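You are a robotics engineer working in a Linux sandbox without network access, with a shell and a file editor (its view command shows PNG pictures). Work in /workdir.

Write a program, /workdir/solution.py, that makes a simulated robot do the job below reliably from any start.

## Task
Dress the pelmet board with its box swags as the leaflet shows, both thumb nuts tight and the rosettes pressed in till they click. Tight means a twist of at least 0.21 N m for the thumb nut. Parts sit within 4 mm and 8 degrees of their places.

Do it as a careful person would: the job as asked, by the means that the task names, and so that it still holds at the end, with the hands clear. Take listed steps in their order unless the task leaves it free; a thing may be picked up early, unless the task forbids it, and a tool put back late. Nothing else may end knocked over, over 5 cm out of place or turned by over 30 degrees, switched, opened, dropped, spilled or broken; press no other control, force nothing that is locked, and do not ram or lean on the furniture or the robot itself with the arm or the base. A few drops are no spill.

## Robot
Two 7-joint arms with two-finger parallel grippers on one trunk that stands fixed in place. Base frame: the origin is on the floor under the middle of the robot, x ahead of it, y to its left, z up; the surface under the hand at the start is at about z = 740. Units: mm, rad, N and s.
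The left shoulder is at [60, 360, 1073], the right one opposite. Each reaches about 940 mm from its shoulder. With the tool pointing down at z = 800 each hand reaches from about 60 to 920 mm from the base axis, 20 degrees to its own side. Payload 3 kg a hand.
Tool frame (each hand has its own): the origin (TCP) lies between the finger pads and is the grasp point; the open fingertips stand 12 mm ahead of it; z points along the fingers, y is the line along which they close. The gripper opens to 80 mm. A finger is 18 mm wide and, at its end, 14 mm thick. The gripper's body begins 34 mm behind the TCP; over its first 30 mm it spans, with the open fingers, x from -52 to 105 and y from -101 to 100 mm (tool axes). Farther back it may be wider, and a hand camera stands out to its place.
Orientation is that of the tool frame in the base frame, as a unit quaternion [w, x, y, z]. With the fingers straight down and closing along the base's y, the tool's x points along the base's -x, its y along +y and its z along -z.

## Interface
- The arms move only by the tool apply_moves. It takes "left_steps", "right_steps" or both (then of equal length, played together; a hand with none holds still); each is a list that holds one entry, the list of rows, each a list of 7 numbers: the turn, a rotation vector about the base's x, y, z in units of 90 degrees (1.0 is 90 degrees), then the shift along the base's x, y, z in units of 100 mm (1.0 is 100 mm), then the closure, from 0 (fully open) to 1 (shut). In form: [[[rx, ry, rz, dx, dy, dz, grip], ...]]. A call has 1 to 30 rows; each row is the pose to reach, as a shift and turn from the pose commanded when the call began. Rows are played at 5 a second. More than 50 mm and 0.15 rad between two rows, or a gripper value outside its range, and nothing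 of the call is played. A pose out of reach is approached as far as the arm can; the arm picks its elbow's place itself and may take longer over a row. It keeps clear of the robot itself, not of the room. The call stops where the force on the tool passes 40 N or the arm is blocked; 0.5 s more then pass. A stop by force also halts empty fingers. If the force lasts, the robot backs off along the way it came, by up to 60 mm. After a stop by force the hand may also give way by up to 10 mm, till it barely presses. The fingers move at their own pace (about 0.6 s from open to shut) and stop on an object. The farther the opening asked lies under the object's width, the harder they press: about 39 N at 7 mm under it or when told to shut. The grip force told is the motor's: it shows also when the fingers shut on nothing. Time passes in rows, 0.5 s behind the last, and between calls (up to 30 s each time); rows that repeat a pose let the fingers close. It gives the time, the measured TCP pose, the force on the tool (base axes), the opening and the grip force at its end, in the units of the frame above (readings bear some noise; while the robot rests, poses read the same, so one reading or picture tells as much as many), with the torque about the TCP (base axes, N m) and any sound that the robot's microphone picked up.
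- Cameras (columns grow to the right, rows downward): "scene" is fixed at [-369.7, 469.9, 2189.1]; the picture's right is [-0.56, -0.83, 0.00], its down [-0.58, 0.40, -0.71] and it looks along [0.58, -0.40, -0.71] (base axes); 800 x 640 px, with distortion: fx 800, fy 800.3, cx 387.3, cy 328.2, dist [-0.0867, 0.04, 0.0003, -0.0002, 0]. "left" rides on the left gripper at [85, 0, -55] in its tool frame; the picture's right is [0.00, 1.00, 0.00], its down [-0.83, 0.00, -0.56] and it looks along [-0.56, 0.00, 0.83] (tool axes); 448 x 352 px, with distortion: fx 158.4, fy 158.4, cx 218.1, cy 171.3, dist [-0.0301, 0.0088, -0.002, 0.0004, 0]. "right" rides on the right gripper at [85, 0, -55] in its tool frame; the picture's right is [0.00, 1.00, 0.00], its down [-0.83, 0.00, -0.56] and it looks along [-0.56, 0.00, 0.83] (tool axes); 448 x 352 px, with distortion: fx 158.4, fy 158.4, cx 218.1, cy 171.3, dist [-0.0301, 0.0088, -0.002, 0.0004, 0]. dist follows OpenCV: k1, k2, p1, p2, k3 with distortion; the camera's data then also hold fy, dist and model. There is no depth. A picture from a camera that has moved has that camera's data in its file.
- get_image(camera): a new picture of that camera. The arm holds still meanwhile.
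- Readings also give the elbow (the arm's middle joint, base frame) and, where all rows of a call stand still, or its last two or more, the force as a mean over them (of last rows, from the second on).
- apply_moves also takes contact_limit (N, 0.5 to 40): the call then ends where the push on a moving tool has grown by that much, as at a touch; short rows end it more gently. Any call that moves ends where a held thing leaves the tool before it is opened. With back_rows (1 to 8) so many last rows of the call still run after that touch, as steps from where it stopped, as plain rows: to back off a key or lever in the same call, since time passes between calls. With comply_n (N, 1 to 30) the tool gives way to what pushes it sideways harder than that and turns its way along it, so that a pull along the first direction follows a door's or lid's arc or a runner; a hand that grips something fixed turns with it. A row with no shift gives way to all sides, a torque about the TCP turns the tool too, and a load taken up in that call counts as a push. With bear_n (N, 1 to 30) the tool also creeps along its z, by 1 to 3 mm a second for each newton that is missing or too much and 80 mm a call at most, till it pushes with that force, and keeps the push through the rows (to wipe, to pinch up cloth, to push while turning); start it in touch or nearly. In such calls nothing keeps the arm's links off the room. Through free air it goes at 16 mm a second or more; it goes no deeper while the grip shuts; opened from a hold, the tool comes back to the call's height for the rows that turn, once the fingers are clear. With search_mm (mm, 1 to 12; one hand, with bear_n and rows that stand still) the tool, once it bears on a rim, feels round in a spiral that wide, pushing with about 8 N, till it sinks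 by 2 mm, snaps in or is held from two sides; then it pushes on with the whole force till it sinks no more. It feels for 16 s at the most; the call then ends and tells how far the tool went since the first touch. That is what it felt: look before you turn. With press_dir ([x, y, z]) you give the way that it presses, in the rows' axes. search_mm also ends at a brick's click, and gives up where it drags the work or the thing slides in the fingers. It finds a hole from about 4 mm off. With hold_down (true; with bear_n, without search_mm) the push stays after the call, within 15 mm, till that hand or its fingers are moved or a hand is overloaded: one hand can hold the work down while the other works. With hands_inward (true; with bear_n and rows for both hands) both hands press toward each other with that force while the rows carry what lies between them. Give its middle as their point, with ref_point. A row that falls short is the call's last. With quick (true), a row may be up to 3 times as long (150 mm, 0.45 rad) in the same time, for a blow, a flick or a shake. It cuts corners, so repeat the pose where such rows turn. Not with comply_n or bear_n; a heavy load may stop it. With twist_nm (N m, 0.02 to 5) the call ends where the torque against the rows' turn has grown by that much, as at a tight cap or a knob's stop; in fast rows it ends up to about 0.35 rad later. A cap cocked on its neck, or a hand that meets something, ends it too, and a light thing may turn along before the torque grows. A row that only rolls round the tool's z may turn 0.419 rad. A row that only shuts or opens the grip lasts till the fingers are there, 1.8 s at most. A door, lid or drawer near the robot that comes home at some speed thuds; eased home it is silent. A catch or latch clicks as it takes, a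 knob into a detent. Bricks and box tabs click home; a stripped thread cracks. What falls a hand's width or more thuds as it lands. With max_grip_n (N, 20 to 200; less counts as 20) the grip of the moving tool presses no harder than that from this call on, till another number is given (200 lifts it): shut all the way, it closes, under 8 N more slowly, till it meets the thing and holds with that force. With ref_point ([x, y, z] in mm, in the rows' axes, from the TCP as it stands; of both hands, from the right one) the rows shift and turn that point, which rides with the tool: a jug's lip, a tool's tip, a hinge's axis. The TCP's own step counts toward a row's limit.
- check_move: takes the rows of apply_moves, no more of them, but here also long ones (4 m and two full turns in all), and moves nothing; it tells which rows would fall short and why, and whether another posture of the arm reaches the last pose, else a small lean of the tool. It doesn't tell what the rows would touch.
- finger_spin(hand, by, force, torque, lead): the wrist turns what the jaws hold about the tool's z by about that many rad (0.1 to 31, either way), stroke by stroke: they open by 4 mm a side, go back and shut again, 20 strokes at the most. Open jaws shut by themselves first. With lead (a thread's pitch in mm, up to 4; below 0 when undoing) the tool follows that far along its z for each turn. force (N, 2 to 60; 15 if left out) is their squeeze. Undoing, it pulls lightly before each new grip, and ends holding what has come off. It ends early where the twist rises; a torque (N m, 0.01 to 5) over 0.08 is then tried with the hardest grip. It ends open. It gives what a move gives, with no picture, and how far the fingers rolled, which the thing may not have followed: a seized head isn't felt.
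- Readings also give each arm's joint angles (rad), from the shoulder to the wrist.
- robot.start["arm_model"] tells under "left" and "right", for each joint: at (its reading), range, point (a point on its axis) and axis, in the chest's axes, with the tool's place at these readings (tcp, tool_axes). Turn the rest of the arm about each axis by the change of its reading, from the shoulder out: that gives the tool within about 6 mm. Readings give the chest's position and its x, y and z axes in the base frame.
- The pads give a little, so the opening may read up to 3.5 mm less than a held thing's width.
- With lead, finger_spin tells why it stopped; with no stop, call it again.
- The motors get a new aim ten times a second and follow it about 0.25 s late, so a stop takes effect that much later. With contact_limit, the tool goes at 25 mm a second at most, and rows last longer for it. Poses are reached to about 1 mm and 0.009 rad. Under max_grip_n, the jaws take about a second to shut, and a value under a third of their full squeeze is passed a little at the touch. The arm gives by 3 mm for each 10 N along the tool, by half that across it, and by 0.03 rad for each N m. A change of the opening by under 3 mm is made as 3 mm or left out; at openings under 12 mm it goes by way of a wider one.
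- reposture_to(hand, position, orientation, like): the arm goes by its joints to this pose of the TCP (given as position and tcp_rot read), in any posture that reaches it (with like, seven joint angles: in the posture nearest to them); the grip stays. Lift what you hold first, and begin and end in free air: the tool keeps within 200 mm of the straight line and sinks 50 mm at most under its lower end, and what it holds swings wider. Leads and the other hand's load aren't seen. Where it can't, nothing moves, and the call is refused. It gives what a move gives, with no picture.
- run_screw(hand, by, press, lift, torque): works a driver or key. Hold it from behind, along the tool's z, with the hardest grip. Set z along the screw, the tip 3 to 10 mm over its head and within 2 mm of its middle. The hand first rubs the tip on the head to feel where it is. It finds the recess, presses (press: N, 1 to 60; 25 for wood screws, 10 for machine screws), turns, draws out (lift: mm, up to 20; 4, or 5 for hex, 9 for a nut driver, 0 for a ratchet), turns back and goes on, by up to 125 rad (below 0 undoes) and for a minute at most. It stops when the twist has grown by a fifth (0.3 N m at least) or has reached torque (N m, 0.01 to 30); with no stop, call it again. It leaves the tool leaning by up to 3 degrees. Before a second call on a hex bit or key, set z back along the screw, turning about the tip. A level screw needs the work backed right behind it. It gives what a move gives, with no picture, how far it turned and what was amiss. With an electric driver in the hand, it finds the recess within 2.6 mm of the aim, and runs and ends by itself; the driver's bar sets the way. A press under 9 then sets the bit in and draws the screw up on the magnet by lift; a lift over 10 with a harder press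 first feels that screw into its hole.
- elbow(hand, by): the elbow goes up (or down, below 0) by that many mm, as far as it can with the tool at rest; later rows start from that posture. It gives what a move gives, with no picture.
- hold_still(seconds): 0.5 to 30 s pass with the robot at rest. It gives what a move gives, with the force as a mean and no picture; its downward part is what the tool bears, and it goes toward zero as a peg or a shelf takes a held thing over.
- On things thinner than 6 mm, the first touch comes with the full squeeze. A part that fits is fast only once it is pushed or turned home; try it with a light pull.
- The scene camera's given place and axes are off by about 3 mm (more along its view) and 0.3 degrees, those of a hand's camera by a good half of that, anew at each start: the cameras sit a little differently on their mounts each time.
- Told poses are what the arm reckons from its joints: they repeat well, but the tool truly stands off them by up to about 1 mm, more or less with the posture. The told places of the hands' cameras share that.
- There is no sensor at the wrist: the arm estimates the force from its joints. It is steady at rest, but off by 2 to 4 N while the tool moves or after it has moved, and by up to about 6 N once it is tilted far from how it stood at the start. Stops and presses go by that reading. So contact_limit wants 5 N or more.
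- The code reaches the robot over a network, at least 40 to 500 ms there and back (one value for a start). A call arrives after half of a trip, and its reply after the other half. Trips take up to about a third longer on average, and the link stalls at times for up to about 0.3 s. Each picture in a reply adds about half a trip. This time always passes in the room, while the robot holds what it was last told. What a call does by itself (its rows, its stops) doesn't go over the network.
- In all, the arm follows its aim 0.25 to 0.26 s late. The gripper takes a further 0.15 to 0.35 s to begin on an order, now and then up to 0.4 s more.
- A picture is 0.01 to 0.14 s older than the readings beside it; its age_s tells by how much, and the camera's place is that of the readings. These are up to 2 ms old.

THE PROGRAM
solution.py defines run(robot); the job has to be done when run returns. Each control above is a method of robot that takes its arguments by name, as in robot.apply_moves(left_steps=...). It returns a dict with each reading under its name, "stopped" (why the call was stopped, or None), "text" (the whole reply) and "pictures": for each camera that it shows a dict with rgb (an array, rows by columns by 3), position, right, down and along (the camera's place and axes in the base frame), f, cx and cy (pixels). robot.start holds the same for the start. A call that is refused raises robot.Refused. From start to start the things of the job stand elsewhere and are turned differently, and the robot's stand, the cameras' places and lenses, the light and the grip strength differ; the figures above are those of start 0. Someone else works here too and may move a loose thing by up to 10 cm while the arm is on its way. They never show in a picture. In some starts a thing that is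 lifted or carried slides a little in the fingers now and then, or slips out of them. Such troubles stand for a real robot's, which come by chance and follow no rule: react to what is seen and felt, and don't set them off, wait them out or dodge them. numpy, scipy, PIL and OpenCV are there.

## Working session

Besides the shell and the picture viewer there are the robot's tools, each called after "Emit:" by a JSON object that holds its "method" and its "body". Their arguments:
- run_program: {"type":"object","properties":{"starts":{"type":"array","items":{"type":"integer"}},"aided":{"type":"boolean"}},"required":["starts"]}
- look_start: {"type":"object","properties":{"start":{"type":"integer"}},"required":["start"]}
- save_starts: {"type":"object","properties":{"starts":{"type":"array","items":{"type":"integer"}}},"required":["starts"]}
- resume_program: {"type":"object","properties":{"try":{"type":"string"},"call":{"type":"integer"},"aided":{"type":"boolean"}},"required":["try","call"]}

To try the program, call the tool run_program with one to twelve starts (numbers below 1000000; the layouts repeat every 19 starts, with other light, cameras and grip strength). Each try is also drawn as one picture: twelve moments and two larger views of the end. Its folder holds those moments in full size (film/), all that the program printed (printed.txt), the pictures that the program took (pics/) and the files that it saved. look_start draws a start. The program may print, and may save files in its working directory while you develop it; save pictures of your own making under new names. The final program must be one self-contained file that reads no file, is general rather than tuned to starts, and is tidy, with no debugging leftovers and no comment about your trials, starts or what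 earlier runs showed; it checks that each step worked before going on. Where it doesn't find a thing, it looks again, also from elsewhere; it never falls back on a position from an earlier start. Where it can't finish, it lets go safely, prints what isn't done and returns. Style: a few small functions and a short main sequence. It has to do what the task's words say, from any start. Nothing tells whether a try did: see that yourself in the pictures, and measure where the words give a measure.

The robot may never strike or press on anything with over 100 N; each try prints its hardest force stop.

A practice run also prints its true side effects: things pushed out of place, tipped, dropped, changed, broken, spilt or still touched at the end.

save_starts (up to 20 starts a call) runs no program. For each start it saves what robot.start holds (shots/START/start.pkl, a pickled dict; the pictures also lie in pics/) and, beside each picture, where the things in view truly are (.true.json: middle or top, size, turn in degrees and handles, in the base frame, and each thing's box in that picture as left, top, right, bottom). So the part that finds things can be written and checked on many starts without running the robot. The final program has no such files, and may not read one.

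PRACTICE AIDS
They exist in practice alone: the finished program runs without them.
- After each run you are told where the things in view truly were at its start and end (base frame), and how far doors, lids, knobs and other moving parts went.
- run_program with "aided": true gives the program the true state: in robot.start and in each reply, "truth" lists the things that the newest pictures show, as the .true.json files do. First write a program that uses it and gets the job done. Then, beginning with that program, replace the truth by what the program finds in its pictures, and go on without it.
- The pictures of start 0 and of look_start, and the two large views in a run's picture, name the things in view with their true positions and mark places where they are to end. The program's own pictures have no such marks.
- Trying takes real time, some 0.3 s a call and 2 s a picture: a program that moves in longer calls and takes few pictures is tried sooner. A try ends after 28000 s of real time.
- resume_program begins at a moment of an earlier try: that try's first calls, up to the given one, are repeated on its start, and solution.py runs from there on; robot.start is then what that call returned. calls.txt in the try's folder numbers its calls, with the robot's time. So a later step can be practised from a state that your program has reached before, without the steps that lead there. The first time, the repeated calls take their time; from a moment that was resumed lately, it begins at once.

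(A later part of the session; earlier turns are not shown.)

View /workdir/view/a.png

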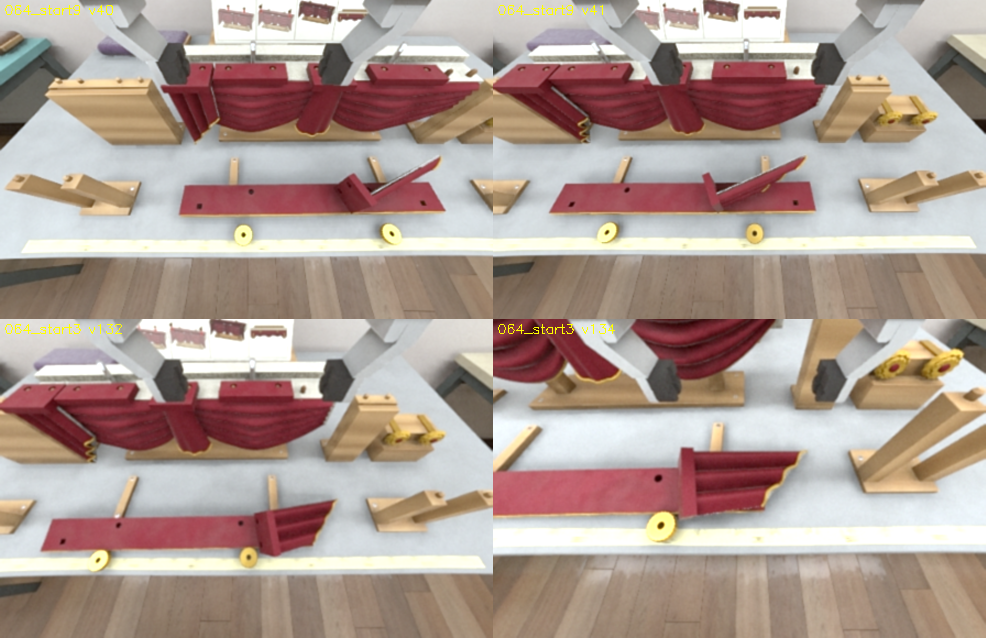

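```bash
cd /workdir && ls && wc -l src/*.py && cat dev/build.sh
```

```text
dev
pics
runs
shots
solution.py
src
src_ctx10_start
src_ctx11_start
src_ctx12_start
src_ctx7_start
start0
view
   79 src/p1.py
   97 src/p1b.py
  113 src/p2.py
   27 src/p2b.py
  110 src/p2c.py
   94 src/p2d.py
  187 src/p3.py
  264 src/p4.py
  163 src/p5.py
  342 src/p6.py
 1476 total
#!/bin/sh
cd /workdir; cat src/p1.py src/p1b.py src/p2.py src/p2b.py src/p2c.py src/p2d.py src/p3.py src/p4.py src/p5.py src/p6.py > solution.py
for f in "$@"; do cat dev/$f.py >> solution.py; done
python3 -c "import ast;ast.parse(open('/workdir/solution.py').read())" && wc -l solution.py
```

```bash
cd /workdir && cp -r src src_ctx13_start && cat src/p1.py src/p1b.py
```

```text
"""Dresses the pelmet board: swags, bell, tails, cover strip, thumb nuts, rosettes.

Poses are 4x4 matrices in the base frame (mm, degrees). In the frame of the board and of each
part, x points to the back, y along the board and z up.
"""
from collections import namedtuple
from contextlib import suppress
from itertools import product

import cv2
import numpy as np
from numpy.linalg import inv, norm
from scipy.ndimage import map_coordinates
from scipy.optimize import least_squares
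from scipy.spatial import ConvexHull
from scipy.spatial.transform import Rotation


# ---------------------------------------------------------------- geometry

def pose(x=0.0, y=0.0, z=0.0, yaw=0.0, pitch=0.0):
    """A shift, then a pitch about y, then a yaw about the pitched z."""
    T = np.eye(4)
    T[:3, :3] = Rotation.from_euler('YZ', [pitch, yaw], degrees=True).as_matrix()
    T[:3, 3] = x, y, z
    return T


def twist(step):
    """The pose for a shift (mm) and a rotation vector (degrees)."""
    T = pose(*step[:3])
    T[:3, :3] = Rotation.from_rotvec(step[3:], degrees=True).as_matrix()
    return T


def framed(origin, axes):
    T = pose(*origin)
    T[:3, :3] = Rotation.from_matrix(np.transpose(axes)).as_matrix()
    return T


def carry(T, points):
    return np.asarray(points, float) @ T[..., :3, :3].swapaxes(-1, -2) + T[..., None, :3, 3]


def gap(start, goal):
    """The shift and the turn (degrees) from one pose to another, in base axes."""
    turn = Rotation.from_matrix(goal[:3, :3] @ start[:3, :3].T).as_rotvec(degrees=True)
    return goal[:3, 3] - start[:3, 3], turn


def distance(start, goal):
    return norm(goal[:3, 3] - start[:3, 3])


def raised(T, height):
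    return pose(z=height) @ T


def at_height(T, z):
    return raised(T, z - T[2, 3])


def heading(T):
    return np.degrees(np.arctan2(T[1, 0], T[0, 0]))


def box(xs, ys, zs=(0,)):
    return np.array([(x, y, z) for x in xs for y in ys for z in zs], float)


def ring(x, y, z, radius):
    a = np.linspace(0, 2 * np.pi, 20, endpoint=False)
    return np.c_[x + radius * np.cos(a), y + radius * np.sin(a), np.full_like(a, z)]


# ---------------------------------------------------------------- shapes

Outline = namedtuple('Outline', 'points colour sign')    # convex; sign -1 for a hole
# rest and yaws: the height of its origin and the turns that it may have where it is stored.
# body and rack: convex solids. cloth: the red of its drape.
Kind = namedtuple('Kind', 'name shape rest body cloth rack yaws', defaults=(None, (), range(-40, 41, 5)))


def drapery(name, rest, length, depth, pitch, drape, cloth, rack):
    """A swag, tail or bell. The origin is on top of the plate that it hangs by, between the holes."""
    plate = box((11.2 - depth, 11.2), (-length / 2, length / 2), (0, -11.2))
    holes = [Outline(ring(0, side * pitch / 2, 0, 4.3), 'lit red', -1) for side in SIDES]
    return Kind(name, [Outline(plate, 'red', 1)] + holes, rest, [drape, plate], cloth, rack)


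def moved(T, shape):
    return [outline._replace(points=carry(T, outline.points)) for outline in shape]


def slab(xs, corners):
    return np.array([(x, y, z) for x in xs for y, z in corners], float)


def round_brass(*levels):
    return Outline(np.vstack([ring(0, 0, z, radius) for z, radius in levels]), 'gold', 1)


def peg_shape(ys):
    levels = (0, 3.8), (7.3, 3.8), (9.5, 2.6)
    return [Outline(np.vstack([ring(0, y, z, r) for z, r in levels]), 'brown', 1) for y in ys]


def strip_shape(stud=0):
    """The origin is on top, between the round holes; studs may stand out of these."""
    bores = [np.vstack([ring(0, side * STUD_Y, 0, 4.6), ring(0, side * STUD_Y, stud, 3.7)]) for side in SIDES]
    sockets = [box((-4.2, 4.2), (-4.2, 4.2)) + (SOCKET_X, side * SOCKET_Y, 0) for side in SIDES]
    return [Outline(box((-39, 13), (-236.3, 236.3)), 'red', 1)] + [Outline(hole, 'red', -1) for hole in bores + sockets]


def rosette_shape():
    """Arm, disc and button; the origin is on the arm, over its peg."""
    def upright(*rings):
        return np.vstack([ring(0, -8.2, x, r)[:, [2, 0, 1]] for x, r in rings])
    return [Outline(box((-45, 7.4), (-6.9, 6.9)), 'gilt', 1),
            Outline(upright((-46.6, 20.5), (-51.6, 20.5)), 'gold', 1),
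            Outline(upright((-55.4, 6.4), (-57.7, 3.8)), 'red', 1)]


# The board's frame has its origin on the ledge, in the middle of the row of pegs.
SIDES = 1, -1
LEDGE_Z = 924.6                      # above the floor
PEG_YS = [side * y for y in (18, 82, 146, 184, 220) for side in SIDES]
SWAG_Y, TAIL_Y = 114, 202
STUD_X, STUD_Y = 27.3, 110
SOCKET_X, SOCKET_Y = -24.8, 202.2    # the square holes, in the strip's frame
PLATE_SEAT, STRIP_SEAT = 11, 22.3    # heights of their tops over the ledge
NUT_SEAT, ROSETTE_SEAT = 15, 4       # heights of their tops over the strip

TABLE_Z = -184.6

SWAG_CLOTH = np.array([(x, y, z) for y in np.linspace(-109, 109, 7)
                       for x in (-15, y * y / 2100 - 26) for z in (-12, y * y / 165 - 130)])
SWAG_DRAPE = np.array([(x, y, z) for y in np.linspace(-111, 111, 7)
                       for x in (-13, y * y / 1250 - 31.5) for z in (-11, y * y / 185 - 131)])
TAIL_DRAPE = slab((-34, -24), [(-31.5, -11), (31.5, -11), (31.5, -168), (-31.5, -82)])
TAIL_CLOTH = slab((-32.5, -27), [(-28.5, -11), (29, -11), (29, -158), (-28.5, -80)])
BELL_CONE = np.array([(-24 - depth * np.sin(a), width * np.cos(a), z) for a in np.linspace(0, np.pi, 5)
                      for depth, width, z in ((9, 19, -11), (16, 30, -111))])
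SWAG_RACK = [box((-11, 11), (y - 11, y + 11), (0, -141)) for y in (-32, 32)] + [box((-11, 35), (-45, 45), (-132, -141))]
TALL_RACK = [box((-24, 11), (-32, 32), (0, -177)), box((-24, 32), (-32, 32), (-160, -177))]

SWAG = drapery('swag', -44.3, 104.4, 34, 64, SWAG_DRAPE, SWAG_CLOTH, SWAG_RACK)
BELL = drapery('bell', -8.3, 58, 48.4, 36, BELL_CONE, BELL_CONE, TALL_RACK)
TAILS = {side: drapery('tail', -8.3, 64.4, 50, 36, TAIL_DRAPE * (1, side, 1), TAIL_CLOTH * (1, side, 1), TALL_RACK)
         for side in SIDES}
STRIP = Kind('cover strip', strip_shape(), -164, [box((-39, 13), (-236, 236), (0, -11))], yaws=range(-40, 41, 2))
NUT_DISC, NUT_HOLE = round_brass((0, 14.7), (-9, 14.7)), Outline(ring(0, 0, 0, 3.8), 'lit gold', -1)
NUT = Kind('thumb nut', [NUT_DISC, NUT_HOLE], -171, [NUT_DISC.points[::2] * (1, 1, 4 / 3)], yaws=[0])
UPTURNED_NUT = NUT._replace(shape=[round_brass((0, 7.5), (-6.3, 14.7), (-15, 14.7)), NUT_HOLE])
STANDING_NUT = NUT._replace(shape=moved(pose(-4.5, pitch=-90), [NUT_DISC, round_brass((-7, 7), (-15, 7))]),
                            yaws=range(0, 360, 15))
ROSETTE = Kind('rosette', rosette_shape(), -102.3,
               [box((-45, 7.4), (-6.9, 6.9), (0, -3)), rosette_shape()[1].points[::2], box((-3.7, 3.7), (-3.7, 3.7), (-3, -12.5))],
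               rack=[box((-56, 16), (-36, 36), (-30, -83)), box((-38, 16), (-36, 36), (-3, -83))])

# The table, the board, its stand and the battens that the strip lies on.
FIXTURES = [box((-229, 600), (-700, 650), (TABLE_Z - 60, TABLE_Z)), box((-13, 70), (-238, 238), (-60, 12)),
            box((-12, 78), (-193, 193), (TABLE_Z, -169))]
FIXTURES += [box(xs, (side * y - half, side * y + half), zs) for side in SIDES for xs, y, half, zs in (
    ((20, 46), 140, 13, (-169, -60)), ((-144, -28), 146, 11, (TABLE_Z, -175)), ((23, 32), STUD_Y, 4, (12, 39)))]

PAD_RIM = np.array([(6.2, 51, 12.5), (6.0, 40.2, 12.2), (2.4, 37, 7.0), (-0.5, 37, 2.9),
                    (-6.2, 39.6, -5.4), (-6.3, 47.9, -5.6), (-1.0, 55.6, 2.1)])
OPEN_PADS = [Outline(PAD_RIM * (1, side, 1), 'dark', 1) for side in SIDES]    # in the tool's frame
FINGER = np.vstack([box((-9, 9), (0, 14), (12, -6)), box((-9, 9), (14, 36), [-34])])
PALM = [box((-26, 26), (-101, 101), (-34, -105)), box((-54, 0), (-18, 18), (-40, -80)),
        box((62, 105), (-22, 22), (-38, -80)), box((0, 90), (-22, 22), (-70, -130)),
        box((-48, 48), (-48, 48), (-105, -220)), np.vstack([ring(-41, -41, z, 32)[::2] for z in (-108, -150)])]
PLAY = 18      # the fingers come in so much wider than the part
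WAY_IN = 45    # and from so far off
```

```bash
cd /workdir && cat src/p2.py src/p2b.py src/p2c.py src/p2d.py
```

```text
# ---------------------------------------------------------------- vision

# Mixes of red, green and blue that bring a colour out, and the range of tint that tells it from the rest.
COLOURS = {'red': (1, -1.3, 0), 'lit red': (1, -0.9, 0), 'gold': (0, 1, -1.3), 'lit gold': (0, 1, -0.8),
           'gilt': (-0.8, 1.6, -0.8), 'brown': (1, 0, -1.6), 'dark': (-0.3, -0.4, -0.3)}
TINTS = {'red': (0.05, 0.25), 'gold': (0, 0.12), 'gilt': (0.01, 0.06), 'brown': (-0.15, 0.1)}
LAST_ROW = 288    # the gripper's body hides the rows below

# How far a guess may be off: x, y, z in mm, then about x, y, z in degrees.
LYING = 4, 4, 1, 0.05, 0.05, 3
FIXED = 2, 2, 1, 0.05, 0.05, 0.1
SHIFTED = 3, 3, 3, 0.01, 0.01, 0.01
SHAKY = 2, 2, 1, 2, 2, 4
SEATED = 1, 1, 3, 0.5, 0.5, 1
HELD = 2, 0.4, 1, 0.5, 2, 0.7
FIRM = 0.05, 0.2, 0.05, 0.2, 0.05, 0.5

Fit = namedtuple('Fit', 'pose shares')


def camera_pose(picture):
    return framed(picture['position'], [picture['right'], picture['down'], picture['along']])


class View:
    """A picture of a hand camera, balanced on the white body of the gripper."""

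    def __init__(self, picture, eye_shift=(0, 0, 0), in_front=()):
        self.to_camera, self.in_front = inv(pose(*eye_shift) @ camera_pose(picture)), list(in_front)
        self.focal = np.array([picture['f'], picture['fy']])
        self.centre = np.array([picture['cx'], picture['cy']])
        self.dist = picture['dist']
        rgb = np.asarray(picture['rgb'], np.float32)
        white = rgb[310:345, 100:350].mean((0, 1))
        self.rgb = cv2.GaussianBlur(rgb / white * white.mean() / np.median(rgb[:LAST_ROW]), (0, 0), 0.6)

    def project(self, points):
        c = carry(self.to_camera, points)
        x, y = np.moveaxis(c[..., :2] / np.maximum(c[..., 2:], 1), -1, 0).clip(-2, 2)
        k1, k2, p1, p2, k3 = self.dist
        r = x * x + y * y
        bend = 1 + r * (k1 + r * (k2 + r * k3))
        return np.stack([x * bend + 2 * p1 * x * y + p2 * (r + 2 * x * x),
                         y * bend + 2 * p2 * x * y + p1 * (r + 2 * y * y)], -1) * self.focal + self.centre

    def inside(self, pixels):
        return ((pixels > 2) & (pixels < (self.rgb.shape[1] - 3, LAST_ROW))).all(-1)

    def sample(self, pixels):
        return cv2.remap(self.rgb, pixels.astype(np.float32), None, cv2.INTER_LINEAR)

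    def tint(self, points, colour):
        pixels = self.project(points)
        return tint(self.sample(pixels), colour) * self.inside(pixels)


def tint(rgb, colour):
    """How much each pixel shows a colour, from 0 to 1, whatever the brightness."""
    return np.interp(rgb @ COLOURS[colour] / (rgb.sum(-1) + 0.1), TINTS[colour], (0, 1))


def silhouette(view, outline, T):
    """Points along the outline's rim as the view sees it, with their outward normals in the picture."""
    pixels = view.project(carry(T, outline.points))
    hull = cv2.convexHull(pixels.astype(np.float32), returnPoints=False)[:, 0]
    rim = []
    for a, b in zip(hull, np.roll(hull, -1)):
        count = int(np.clip(norm(pixels[b] - pixels[a]) / 4, 1, 40))
        share = (np.arange(count)[:, None] + 0.5) / count
        start, way = outline.points[a], outline.points[b] - outline.points[a]
        rim.append(np.c_[start + share * way, np.tile(way / (norm(way) + 1e-9), (count, 1))])
    points, ways = np.hsplit(np.vstack(rim), 2)
    along = view.project(carry(T, points + ways / 10)) - view.project(carry(T, points))
    normals = along[:, ::-1] * (1, -1) / (norm(along, axis=1)[:, None] + 1e-9)
    return points, normals


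def edges(view, outline, T, span):
    """Rim points, normals, and offset and contrast of the best colour edge within span pixels of each."""
    points, normals = silhouette(view, outline, T)
    pixels = view.project(carry(T, points))
    offsets = np.arange(-span - 1, span + 1.1, 0.25)
    profile = view.sample(pixels[:, None] + normals[:, None] * offsets[:, None]) @ COLOURS[outline.colour]
    drop, offsets = outline.sign * (profile[:, :-8] - profile[:, 8:]), offsets[4:-4]
    best = (drop * (1 - 0.3 * (offsets / span) ** 2)).argmax(1)
    contrast = drop[np.arange(len(best)), best] * (best > 0) * (best < len(offsets) - 1)
    crest = np.maximum(drop - 0.7 * contrast[:, None], 0) * (abs(offsets - offsets[best, None]) < 1.6)
    seen = view.inside(pixels)
    return points[seen], normals[seen], (crest @ offsets / (crest.sum(1) + 1e-9))[seen], contrast[seen]


def fit(view, shape, guess, slack):
    """Fits a shape to the colour edges; slack is how far the guess may be off (mm, degrees, own axes).

    Returns the pose and, for each outline, the share of its rim that lies on an edge.
    """
    step, prior = np.zeros(6), np.diag(1 / np.square(slack))
    for span in (7, 7, 5, 4, 3, 2.5, 2.5, 2.5):
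        T = guess @ twist(step)
        nudged = [guess @ twist(step + nudge) for nudge in np.eye(6) / 10]
        matrix, vector, shares = prior.copy(), -prior @ step, []
        for outline in shape:
            points, normals, offset, contrast = edges(view, outline, T, span)
            pixels = view.project(carry(T, points))
            slope = 10 * np.array([((view.project(carry(N, points)) - pixels) * normals).sum(1) for N in nudged])
            weight = np.clip(contrast / 0.04 - 0.5, 0, 1) / (1 + (4 * offset / span) ** 2) ** 2
            matrix += slope * weight @ slope.T
            vector += slope * weight @ offset
            shares.append(np.sum((contrast > 0.03) & (abs(offset) < 1)) / max(len(points), 10))
        step += np.linalg.solve(matrix, vector)
    return Fit(guess @ twist(step), np.array(shares))


def stencil(shape, yaw, half, cell):
    """A plan of the shape that is positive just inside its rims and negative just outside."""
    plan = np.zeros((2 * half + 1, 2 * half + 1), np.uint8)
    for outline in shape:
        corners = np.int32(16 * (carry(pose(yaw=yaw), outline.points)[:, 1::-1] / cell + half))
        cv2.fillConvexPoly(plan, cv2.convexHull(corners), 255 * (outline.sign > 0), cv2.LINE_AA, 4)
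    return np.float32(plan) - cv2.GaussianBlur(np.float32(plan), (0, 0), 2.5)


def search(view, shape, frame, xs, ys, yaws, cell=2.0):
    """Fits of a shape that lies level in an area of the frame's plane, the best first."""
    half = int(max(norm(outline.points[:, :2], axis=1).max() for outline in shape) / cell) + 8
    axes = [np.arange(min(ends) - half * cell, max(ends) + half * cell, cell) for ends in (xs, ys)]
    grid = np.stack(np.meshgrid(*axes, [0.0], indexing='ij'), -1)[:, :, 0]
    tint = np.float32(view.tint(carry(frame, grid), shape[0].colour))
    scores = np.array([cv2.matchTemplate(tint, stencil(shape, yaw, half, cell), cv2.TM_CCORR) for yaw in yaws])
    grid, best, fits = grid[half:-half, half:-half], scores.max(0), []
    for _ in range(5):
        i, k = np.unravel_index(best.argmax(), best.shape)
        guess = frame @ pose(*grid[i, k], yaw=yaws[scores[:, i, k].argmax()])
        found = fit(view, shape, guess, LYING)
        if all(distance(found.pose, other.pose) > 20 for other in fits):
            fits.append(found)
        best[norm(grid - grid[i, k], axis=-1) < 22] = -np.inf
    return sorted(fits, key=lambda found: -found.shares.mean())


def blot(canvas, pixels, value=1):
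    cv2.fillConvexPoly(canvas, cv2.convexHull(np.int32(16 * pixels)), value, shift=4)


def clues(view, kind, known):
    """For each pixel, from -1 to 1, whether it shows a part's colour and whether a lining; 0 where known solids explain it."""
    explained = np.zeros(view.rgb.shape[:2], np.uint8)
    explained[LAST_ROW:] = 1
    for solid in known + view.in_front:
        blot(explained, view.project(np.linspace(solid, solid[:, None], 9).reshape(-1, 3)))
    brass = tint(view.rgb, 'gold') * tint(view.rgb, 'gilt')
    coloured = np.minimum(2 * (tint(view.rgb, 'red') if kind.shape[0].colour == 'red' else brass), 1)
    cream = np.interp(view.rgb @ (0.5, 0.5, -1) / (view.rgb.sum(-1) + 0.1), (-0.005, 0.012, 0.04, 0.06), (-1, 1, 1, 0))
    return np.float32([2 * coloured - 1, cream / 2 - coloured]) * (1 - cv2.dilate(explained, np.ones((5, 5))))


def tally(view, clue, kind, poses):
    """For each pose of a part, the sum of the clues under it and the most that they could give. Nearness gains nothing."""
    drape = kind.body[0] if kind.cloth is None else kind.cloth
    lining = drape[drape[:, 0] > drape[:, 0].max() - 0.1]
    fronts, backs, *others = [view.project(carry(poses, solid)) for solid in (drape, lining, *kind.body[1:])]
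    from_behind = inv(view.to_camera @ poses)[:, 0, 3] > lining[0, 0]
    sums = []
    for index in range(len(poses)):
        canvas = np.zeros(clue.shape[1:], np.uint8)
        blot(canvas, fronts[index])
        if kind.cloth is not None and from_behind[index]:
            blot(canvas, backs[index], 2)
        for pixels in others:
            blot(canvas, pixels[index])
        x, y, width, height = cv2.boundingRect(canvas)
        area = np.s_[y:y + height, x:x + width]
        front, back = clue[0][area][canvas[area] == 1], clue[1][area][canvas[area] == 2]
        sums.append((front.sum() + back.sum(), len(front) + len(back) / 2))
    away = norm(carry(view.to_camera @ poses, [middle(kind)]), axis=-1)
    return np.array(sums) * np.minimum(away / 350, 1) ** 2


def middle(kind):
    corners = np.vstack(kind.body)
    return (corners.min(0) + corners.max(0)) / 2


def jolt(poses, centre, spread, random):
    """The poses, each shifted and turned at random about a point of its own."""
    steps = np.tile(np.eye(4), (len(poses), 1, 1))
    size = spread * random.uniform(0.2, 1, (len(poses), 1))
    steps[:, :3, :3] = Rotation.from_rotvec(size * random.normal(size=(len(poses), 3)), degrees=True).as_matrix()
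    steps[:, :3, 3] = centre - steps[:, :3, :3] @ centre + 0.7 * size * random.normal(size=(len(poses), 3))
    return poses @ steps


def turns(kind, part):
    """The pose turned step by step about the axes of each of the part's solids."""
    return np.array([part @ pose(*solid.mean(0)) @ twist((0, 0, 0, *angle * axis)) @ pose(*-solid.mean(0))
                     for solid in kind.body for axis in np.eye(3) for angle in range(0, 360, 30)])


def match(sights, kind, poses, ground=(), spread=30):
    """Improves guesses at the pose of a part that may rest on some solids. Returns the best and its fit, up to 1."""
    def score(poses, size):
        astray = (abs(clearance(kind.body, poses, ground)) - 3).clip(0) if ground else 0
        sums, most = sum(tally(view, clue, kind, poses) for view, clue in sights).T
        return sums - most * astray / (12 + size), most

    random, scores = np.random.default_rng(), score(poses, spread)[0]
    sizes = np.r_[np.geomspace(spread, spread / 5, 14), np.geomspace(spread / 2, 1.5, 22)]
    for kept, size in zip(np.geomspace(min(len(poses), 300), 2, len(sizes)).astype(int), sizes):
        best = np.argsort(-scores)[:kept]
        trials = jolt(np.repeat(poses[best], max(400 // kept, 8), 0), middle(kind), size, random).reshape(kept, -1, 4, 4)
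        trials[:, 0] = poses[best]
        scores = score(trials.reshape(-1, 4, 4), size)[0].reshape(kept, -1)
        poses, scores = trials[np.arange(kept), scores.argmax(1)], scores.max(1)
    best = poses[scores.argmax()]
    return best, scores.max() / (score(best[None], 0)[1][0] + 100)


def recheck(kind, part, sights, plane):
    """The pose of a part that may have slid a little in the xy plane of a frame; the last sight is from close by."""
    def posed(steps):
        return plane @ np.array([twist(step * (6, 6, 1, 2, 2, 6)) for step in steps]) @ inv(plane) @ part

    random, step = np.random.default_rng(), np.zeros(6)
    weights = [1 / (tally(view, clue, kind, part[None])[0, 1] + 100) / len(sights) for view, clue in sights]
    for size in np.geomspace(1.5, 0.1, 10):
        steps = np.r_[[step], step + size * random.normal(size=(80, 6))]
        fits = sum(weight * tally(view, clue, kind, posed(steps))[:, 0] for weight, (view, clue) in zip(weights, sights))
        step = steps[(fits - 0.008 * np.square(steps).sum(1)).argmax()]
    view, (coloured, _) = sights[-1]
    if tally(view, np.array([coloured, 0 * coloured]), kind, posed([step]))[0, 0] < 0:
        raise Trouble(f'the {kind.name} is not where it was')
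    return posed([step])[0]


def guesses(sights, kind, spots, count=8000):
    """Poses of a part, half of them flat on a side, with one of its solids on a spot that shows its colour well."""
    random = np.random.default_rng()
    votes = sum(map_coordinates(cv2.dilate(clue[0], np.ones((3, 3))), view.project(spots).T[::-1], order=0) for view, clue in sights)
    spots = spots[np.argsort(-votes)[np.geomspace(8, 300, count).astype(int) - 8]]
    ups = random.normal(size=(count, 3))
    ups[::2] = -random.choice(ConvexHull(np.vstack(kind.body)).equations[:, :3], count // 2)
    aheads = np.cross(ups, random.normal(size=(count, 3)))
    axes = np.stack([aheads, np.cross(ups, aheads), ups], 1)
    poses = np.tile(np.eye(4), (count, 1, 1))
    poses[:, :3, :3] = axes / norm(axes, axis=2, keepdims=True)
    centres = random.choice([solid.mean(0) for solid in kind.body], count)
    poses[:, :3, 3] = spots - carry(poses, centres[:, None])[:, 0]
    return poses


# ---------------------------------------------------------------- grips and collisions

def fingers(opening):
    finger = FINGER + np.multiply.outer(opening / 2, (0, 1, 0))[..., None, :]
    return [finger, finger * (1, -1, 1)]


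def hand(width):
    """The solids that a hand sweeps as it comes in to grip something that wide."""
    solids = fingers(np.minimum(width + PLAY, 80)) + PALM
    return [np.concatenate([solid, solid - (0, 0, WAY_IN)], -2) for solid in solids]


def facings(solid):
    normals = ConvexHull(solid.reshape(-1, *solid.shape[-2:])[0]).equations[:, :3]
    return np.unique((normals * np.sign(normals @ (1, 2.3, 4.7))[:, None]).round(3), axis=0)


def clearance(solids, poses, obstacles):
    """For each pose of the solids, how far they keep from the obstacles (up to 15 mm; below 0 where they overlap)."""
    least = np.full(len(poses), 15.0)
    for solid in solids:
        corners, own = carry(poses, solid), facings(solid) @ poses[:, :3, :3].swapaxes(1, 2)
        for obstacle in obstacles:
            apart = np.maximum(corners.min(1) - obstacle.max(0), obstacle.min(0) - corners.max(1)).max(1)
            near = np.flatnonzero((apart < least) & (least > -10))
            if len(near):
                other = np.tile(facings(obstacle), (len(near), 1, 1))
                crossed = np.cross(own[near, :, None], other[:, None]).reshape(len(near), -1, 3)
                ways = np.concatenate([own[near], other, crossed + 1e-6], 1).swapaxes(1, 2)
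                ways /= norm(ways, axis=1, keepdims=True)
                a, b = corners[near] @ ways, obstacle @ ways
                least[near] = np.minimum(least[near], np.maximum(a.min(1) - b.max(1), b.min(1) - a.max(1)).max(1))
    return least


def filling(solid):
    cells, planes = solid.min(0) + box(*[np.arange(1, length, 2) for length in np.ptp(solid, axis=0)]), ConvexHull(solid).equations
    return cells[(cells @ planes[:, :3].T + planes[:, 3]).max(1) < 0]


def pinches(solid):
    """Tool poses, widths and firmness of the grips across a solid along one of its axes, from all sides."""
    low, size, cells = solid.min(0), np.ptp(solid, axis=0), filling(solid)
    for axis in range(3):
        across = np.arange(3) != axis
        for spot in low + size * box(*[(np.arange(count) + 0.5) / count for count in across * (size // 42) * 2 + 1]):
            aside = abs(cells - spot)[:, across].max(1)
            if aside.min() > 1.5:
                continue
            pinched = cells[aside < 8]
            extent = np.ptp(pinched, axis=0) + 2
            width, taper = extent[axis], np.ptp(cells[aside < 16, axis]) + 2 - extent[axis]
            spot[axis] = pinched[:, axis].min() + width / 2 - 1
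            depths = (0, 9) if 8 * len(pinched) > 0.88 * extent.prod() else [0]
            if width < 68 and taper < 9 and extent[across].max() > 13:
                for side, angle, shallow in product(SIDES, range(0, 360, 15), depths):
                    tool = framed(spot, np.roll(np.diag([side, side, 1]), axis - 1, 1)) @ pose(pitch=angle)
                    yield tool @ pose(z=-shallow), width, taper < 5 and not shallow


def square_grips(kind):
    """The pinches that take a part as it lies, without running into it. The rosette's faces are too thin or too soft."""
    grips = []
    for roll, solid in product(range(0, 90, 15), kind.body):
        if not roll or solid is ROSETTE.body[1] or solid is SWAG_DRAPE:
            slant = twist((0, 0, 0, roll, 0, 0))
            grips += [(slant @ tool, width, firm) for tool, width, firm in pinches(carry(inv(slant), solid))
                      if not (roll or kind is ROSETTE) or abs(tool[0, 1]) < 0.5 and width > 13]
    tools, widths, firm = map(np.array, zip(*grips))
    free = clearance(hand(widths), tools, kind.body) > 3
    return tools[free], widths[free], firm[free]


def loose_grips(kind, part, obstacles):
    """Tool poses and widths, the best first, that have any bit of a part between the pads and keep clear of the rest."""
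    random = np.random.default_rng()
    cells = random.choice(np.vstack([filling(solid) for solid in kind.body]), 500)
    tools = np.tile(np.eye(4), (30000, 1, 1))
    tools[:, :3, :3], tools[:, :3, 3] = Rotation.random(len(tools)).as_matrix(), random.choice(cells, len(tools))
    for spread in (8, 6, 4, 0):
        tools = tools[(part @ tools)[:, 2, 2] < -0.6]
        x, y, z = carry(inv(tools), cells).T
        between = (abs(x) < 9) & (z < 10) & (z > -30)
        low, high = np.where(between, y, 40).min(0), np.where(between, y, -40).max(0)
        tools[:, :3, 3] += tools[:, :3, 1] * (low + high)[:, None] / 2
        widths = (high - low + 4).clip(0)
        room = np.minimum(clearance(hand(widths), part @ tools, obstacles), clearance(hand(widths), tools, kind.body))
        best = np.argsort(-room.clip(None, 5) - 2 * np.log(between.sum(0) + 1e-9))[:200]
        if not spread:
            return [(tools[i], widths[i]) for i in best[:40] if room[i] > 1 and widths[i] > 4]
        tools = np.r_[tools[best], jolt(np.repeat(tools[best], 6, 0), np.zeros(3), spread, random)]
```

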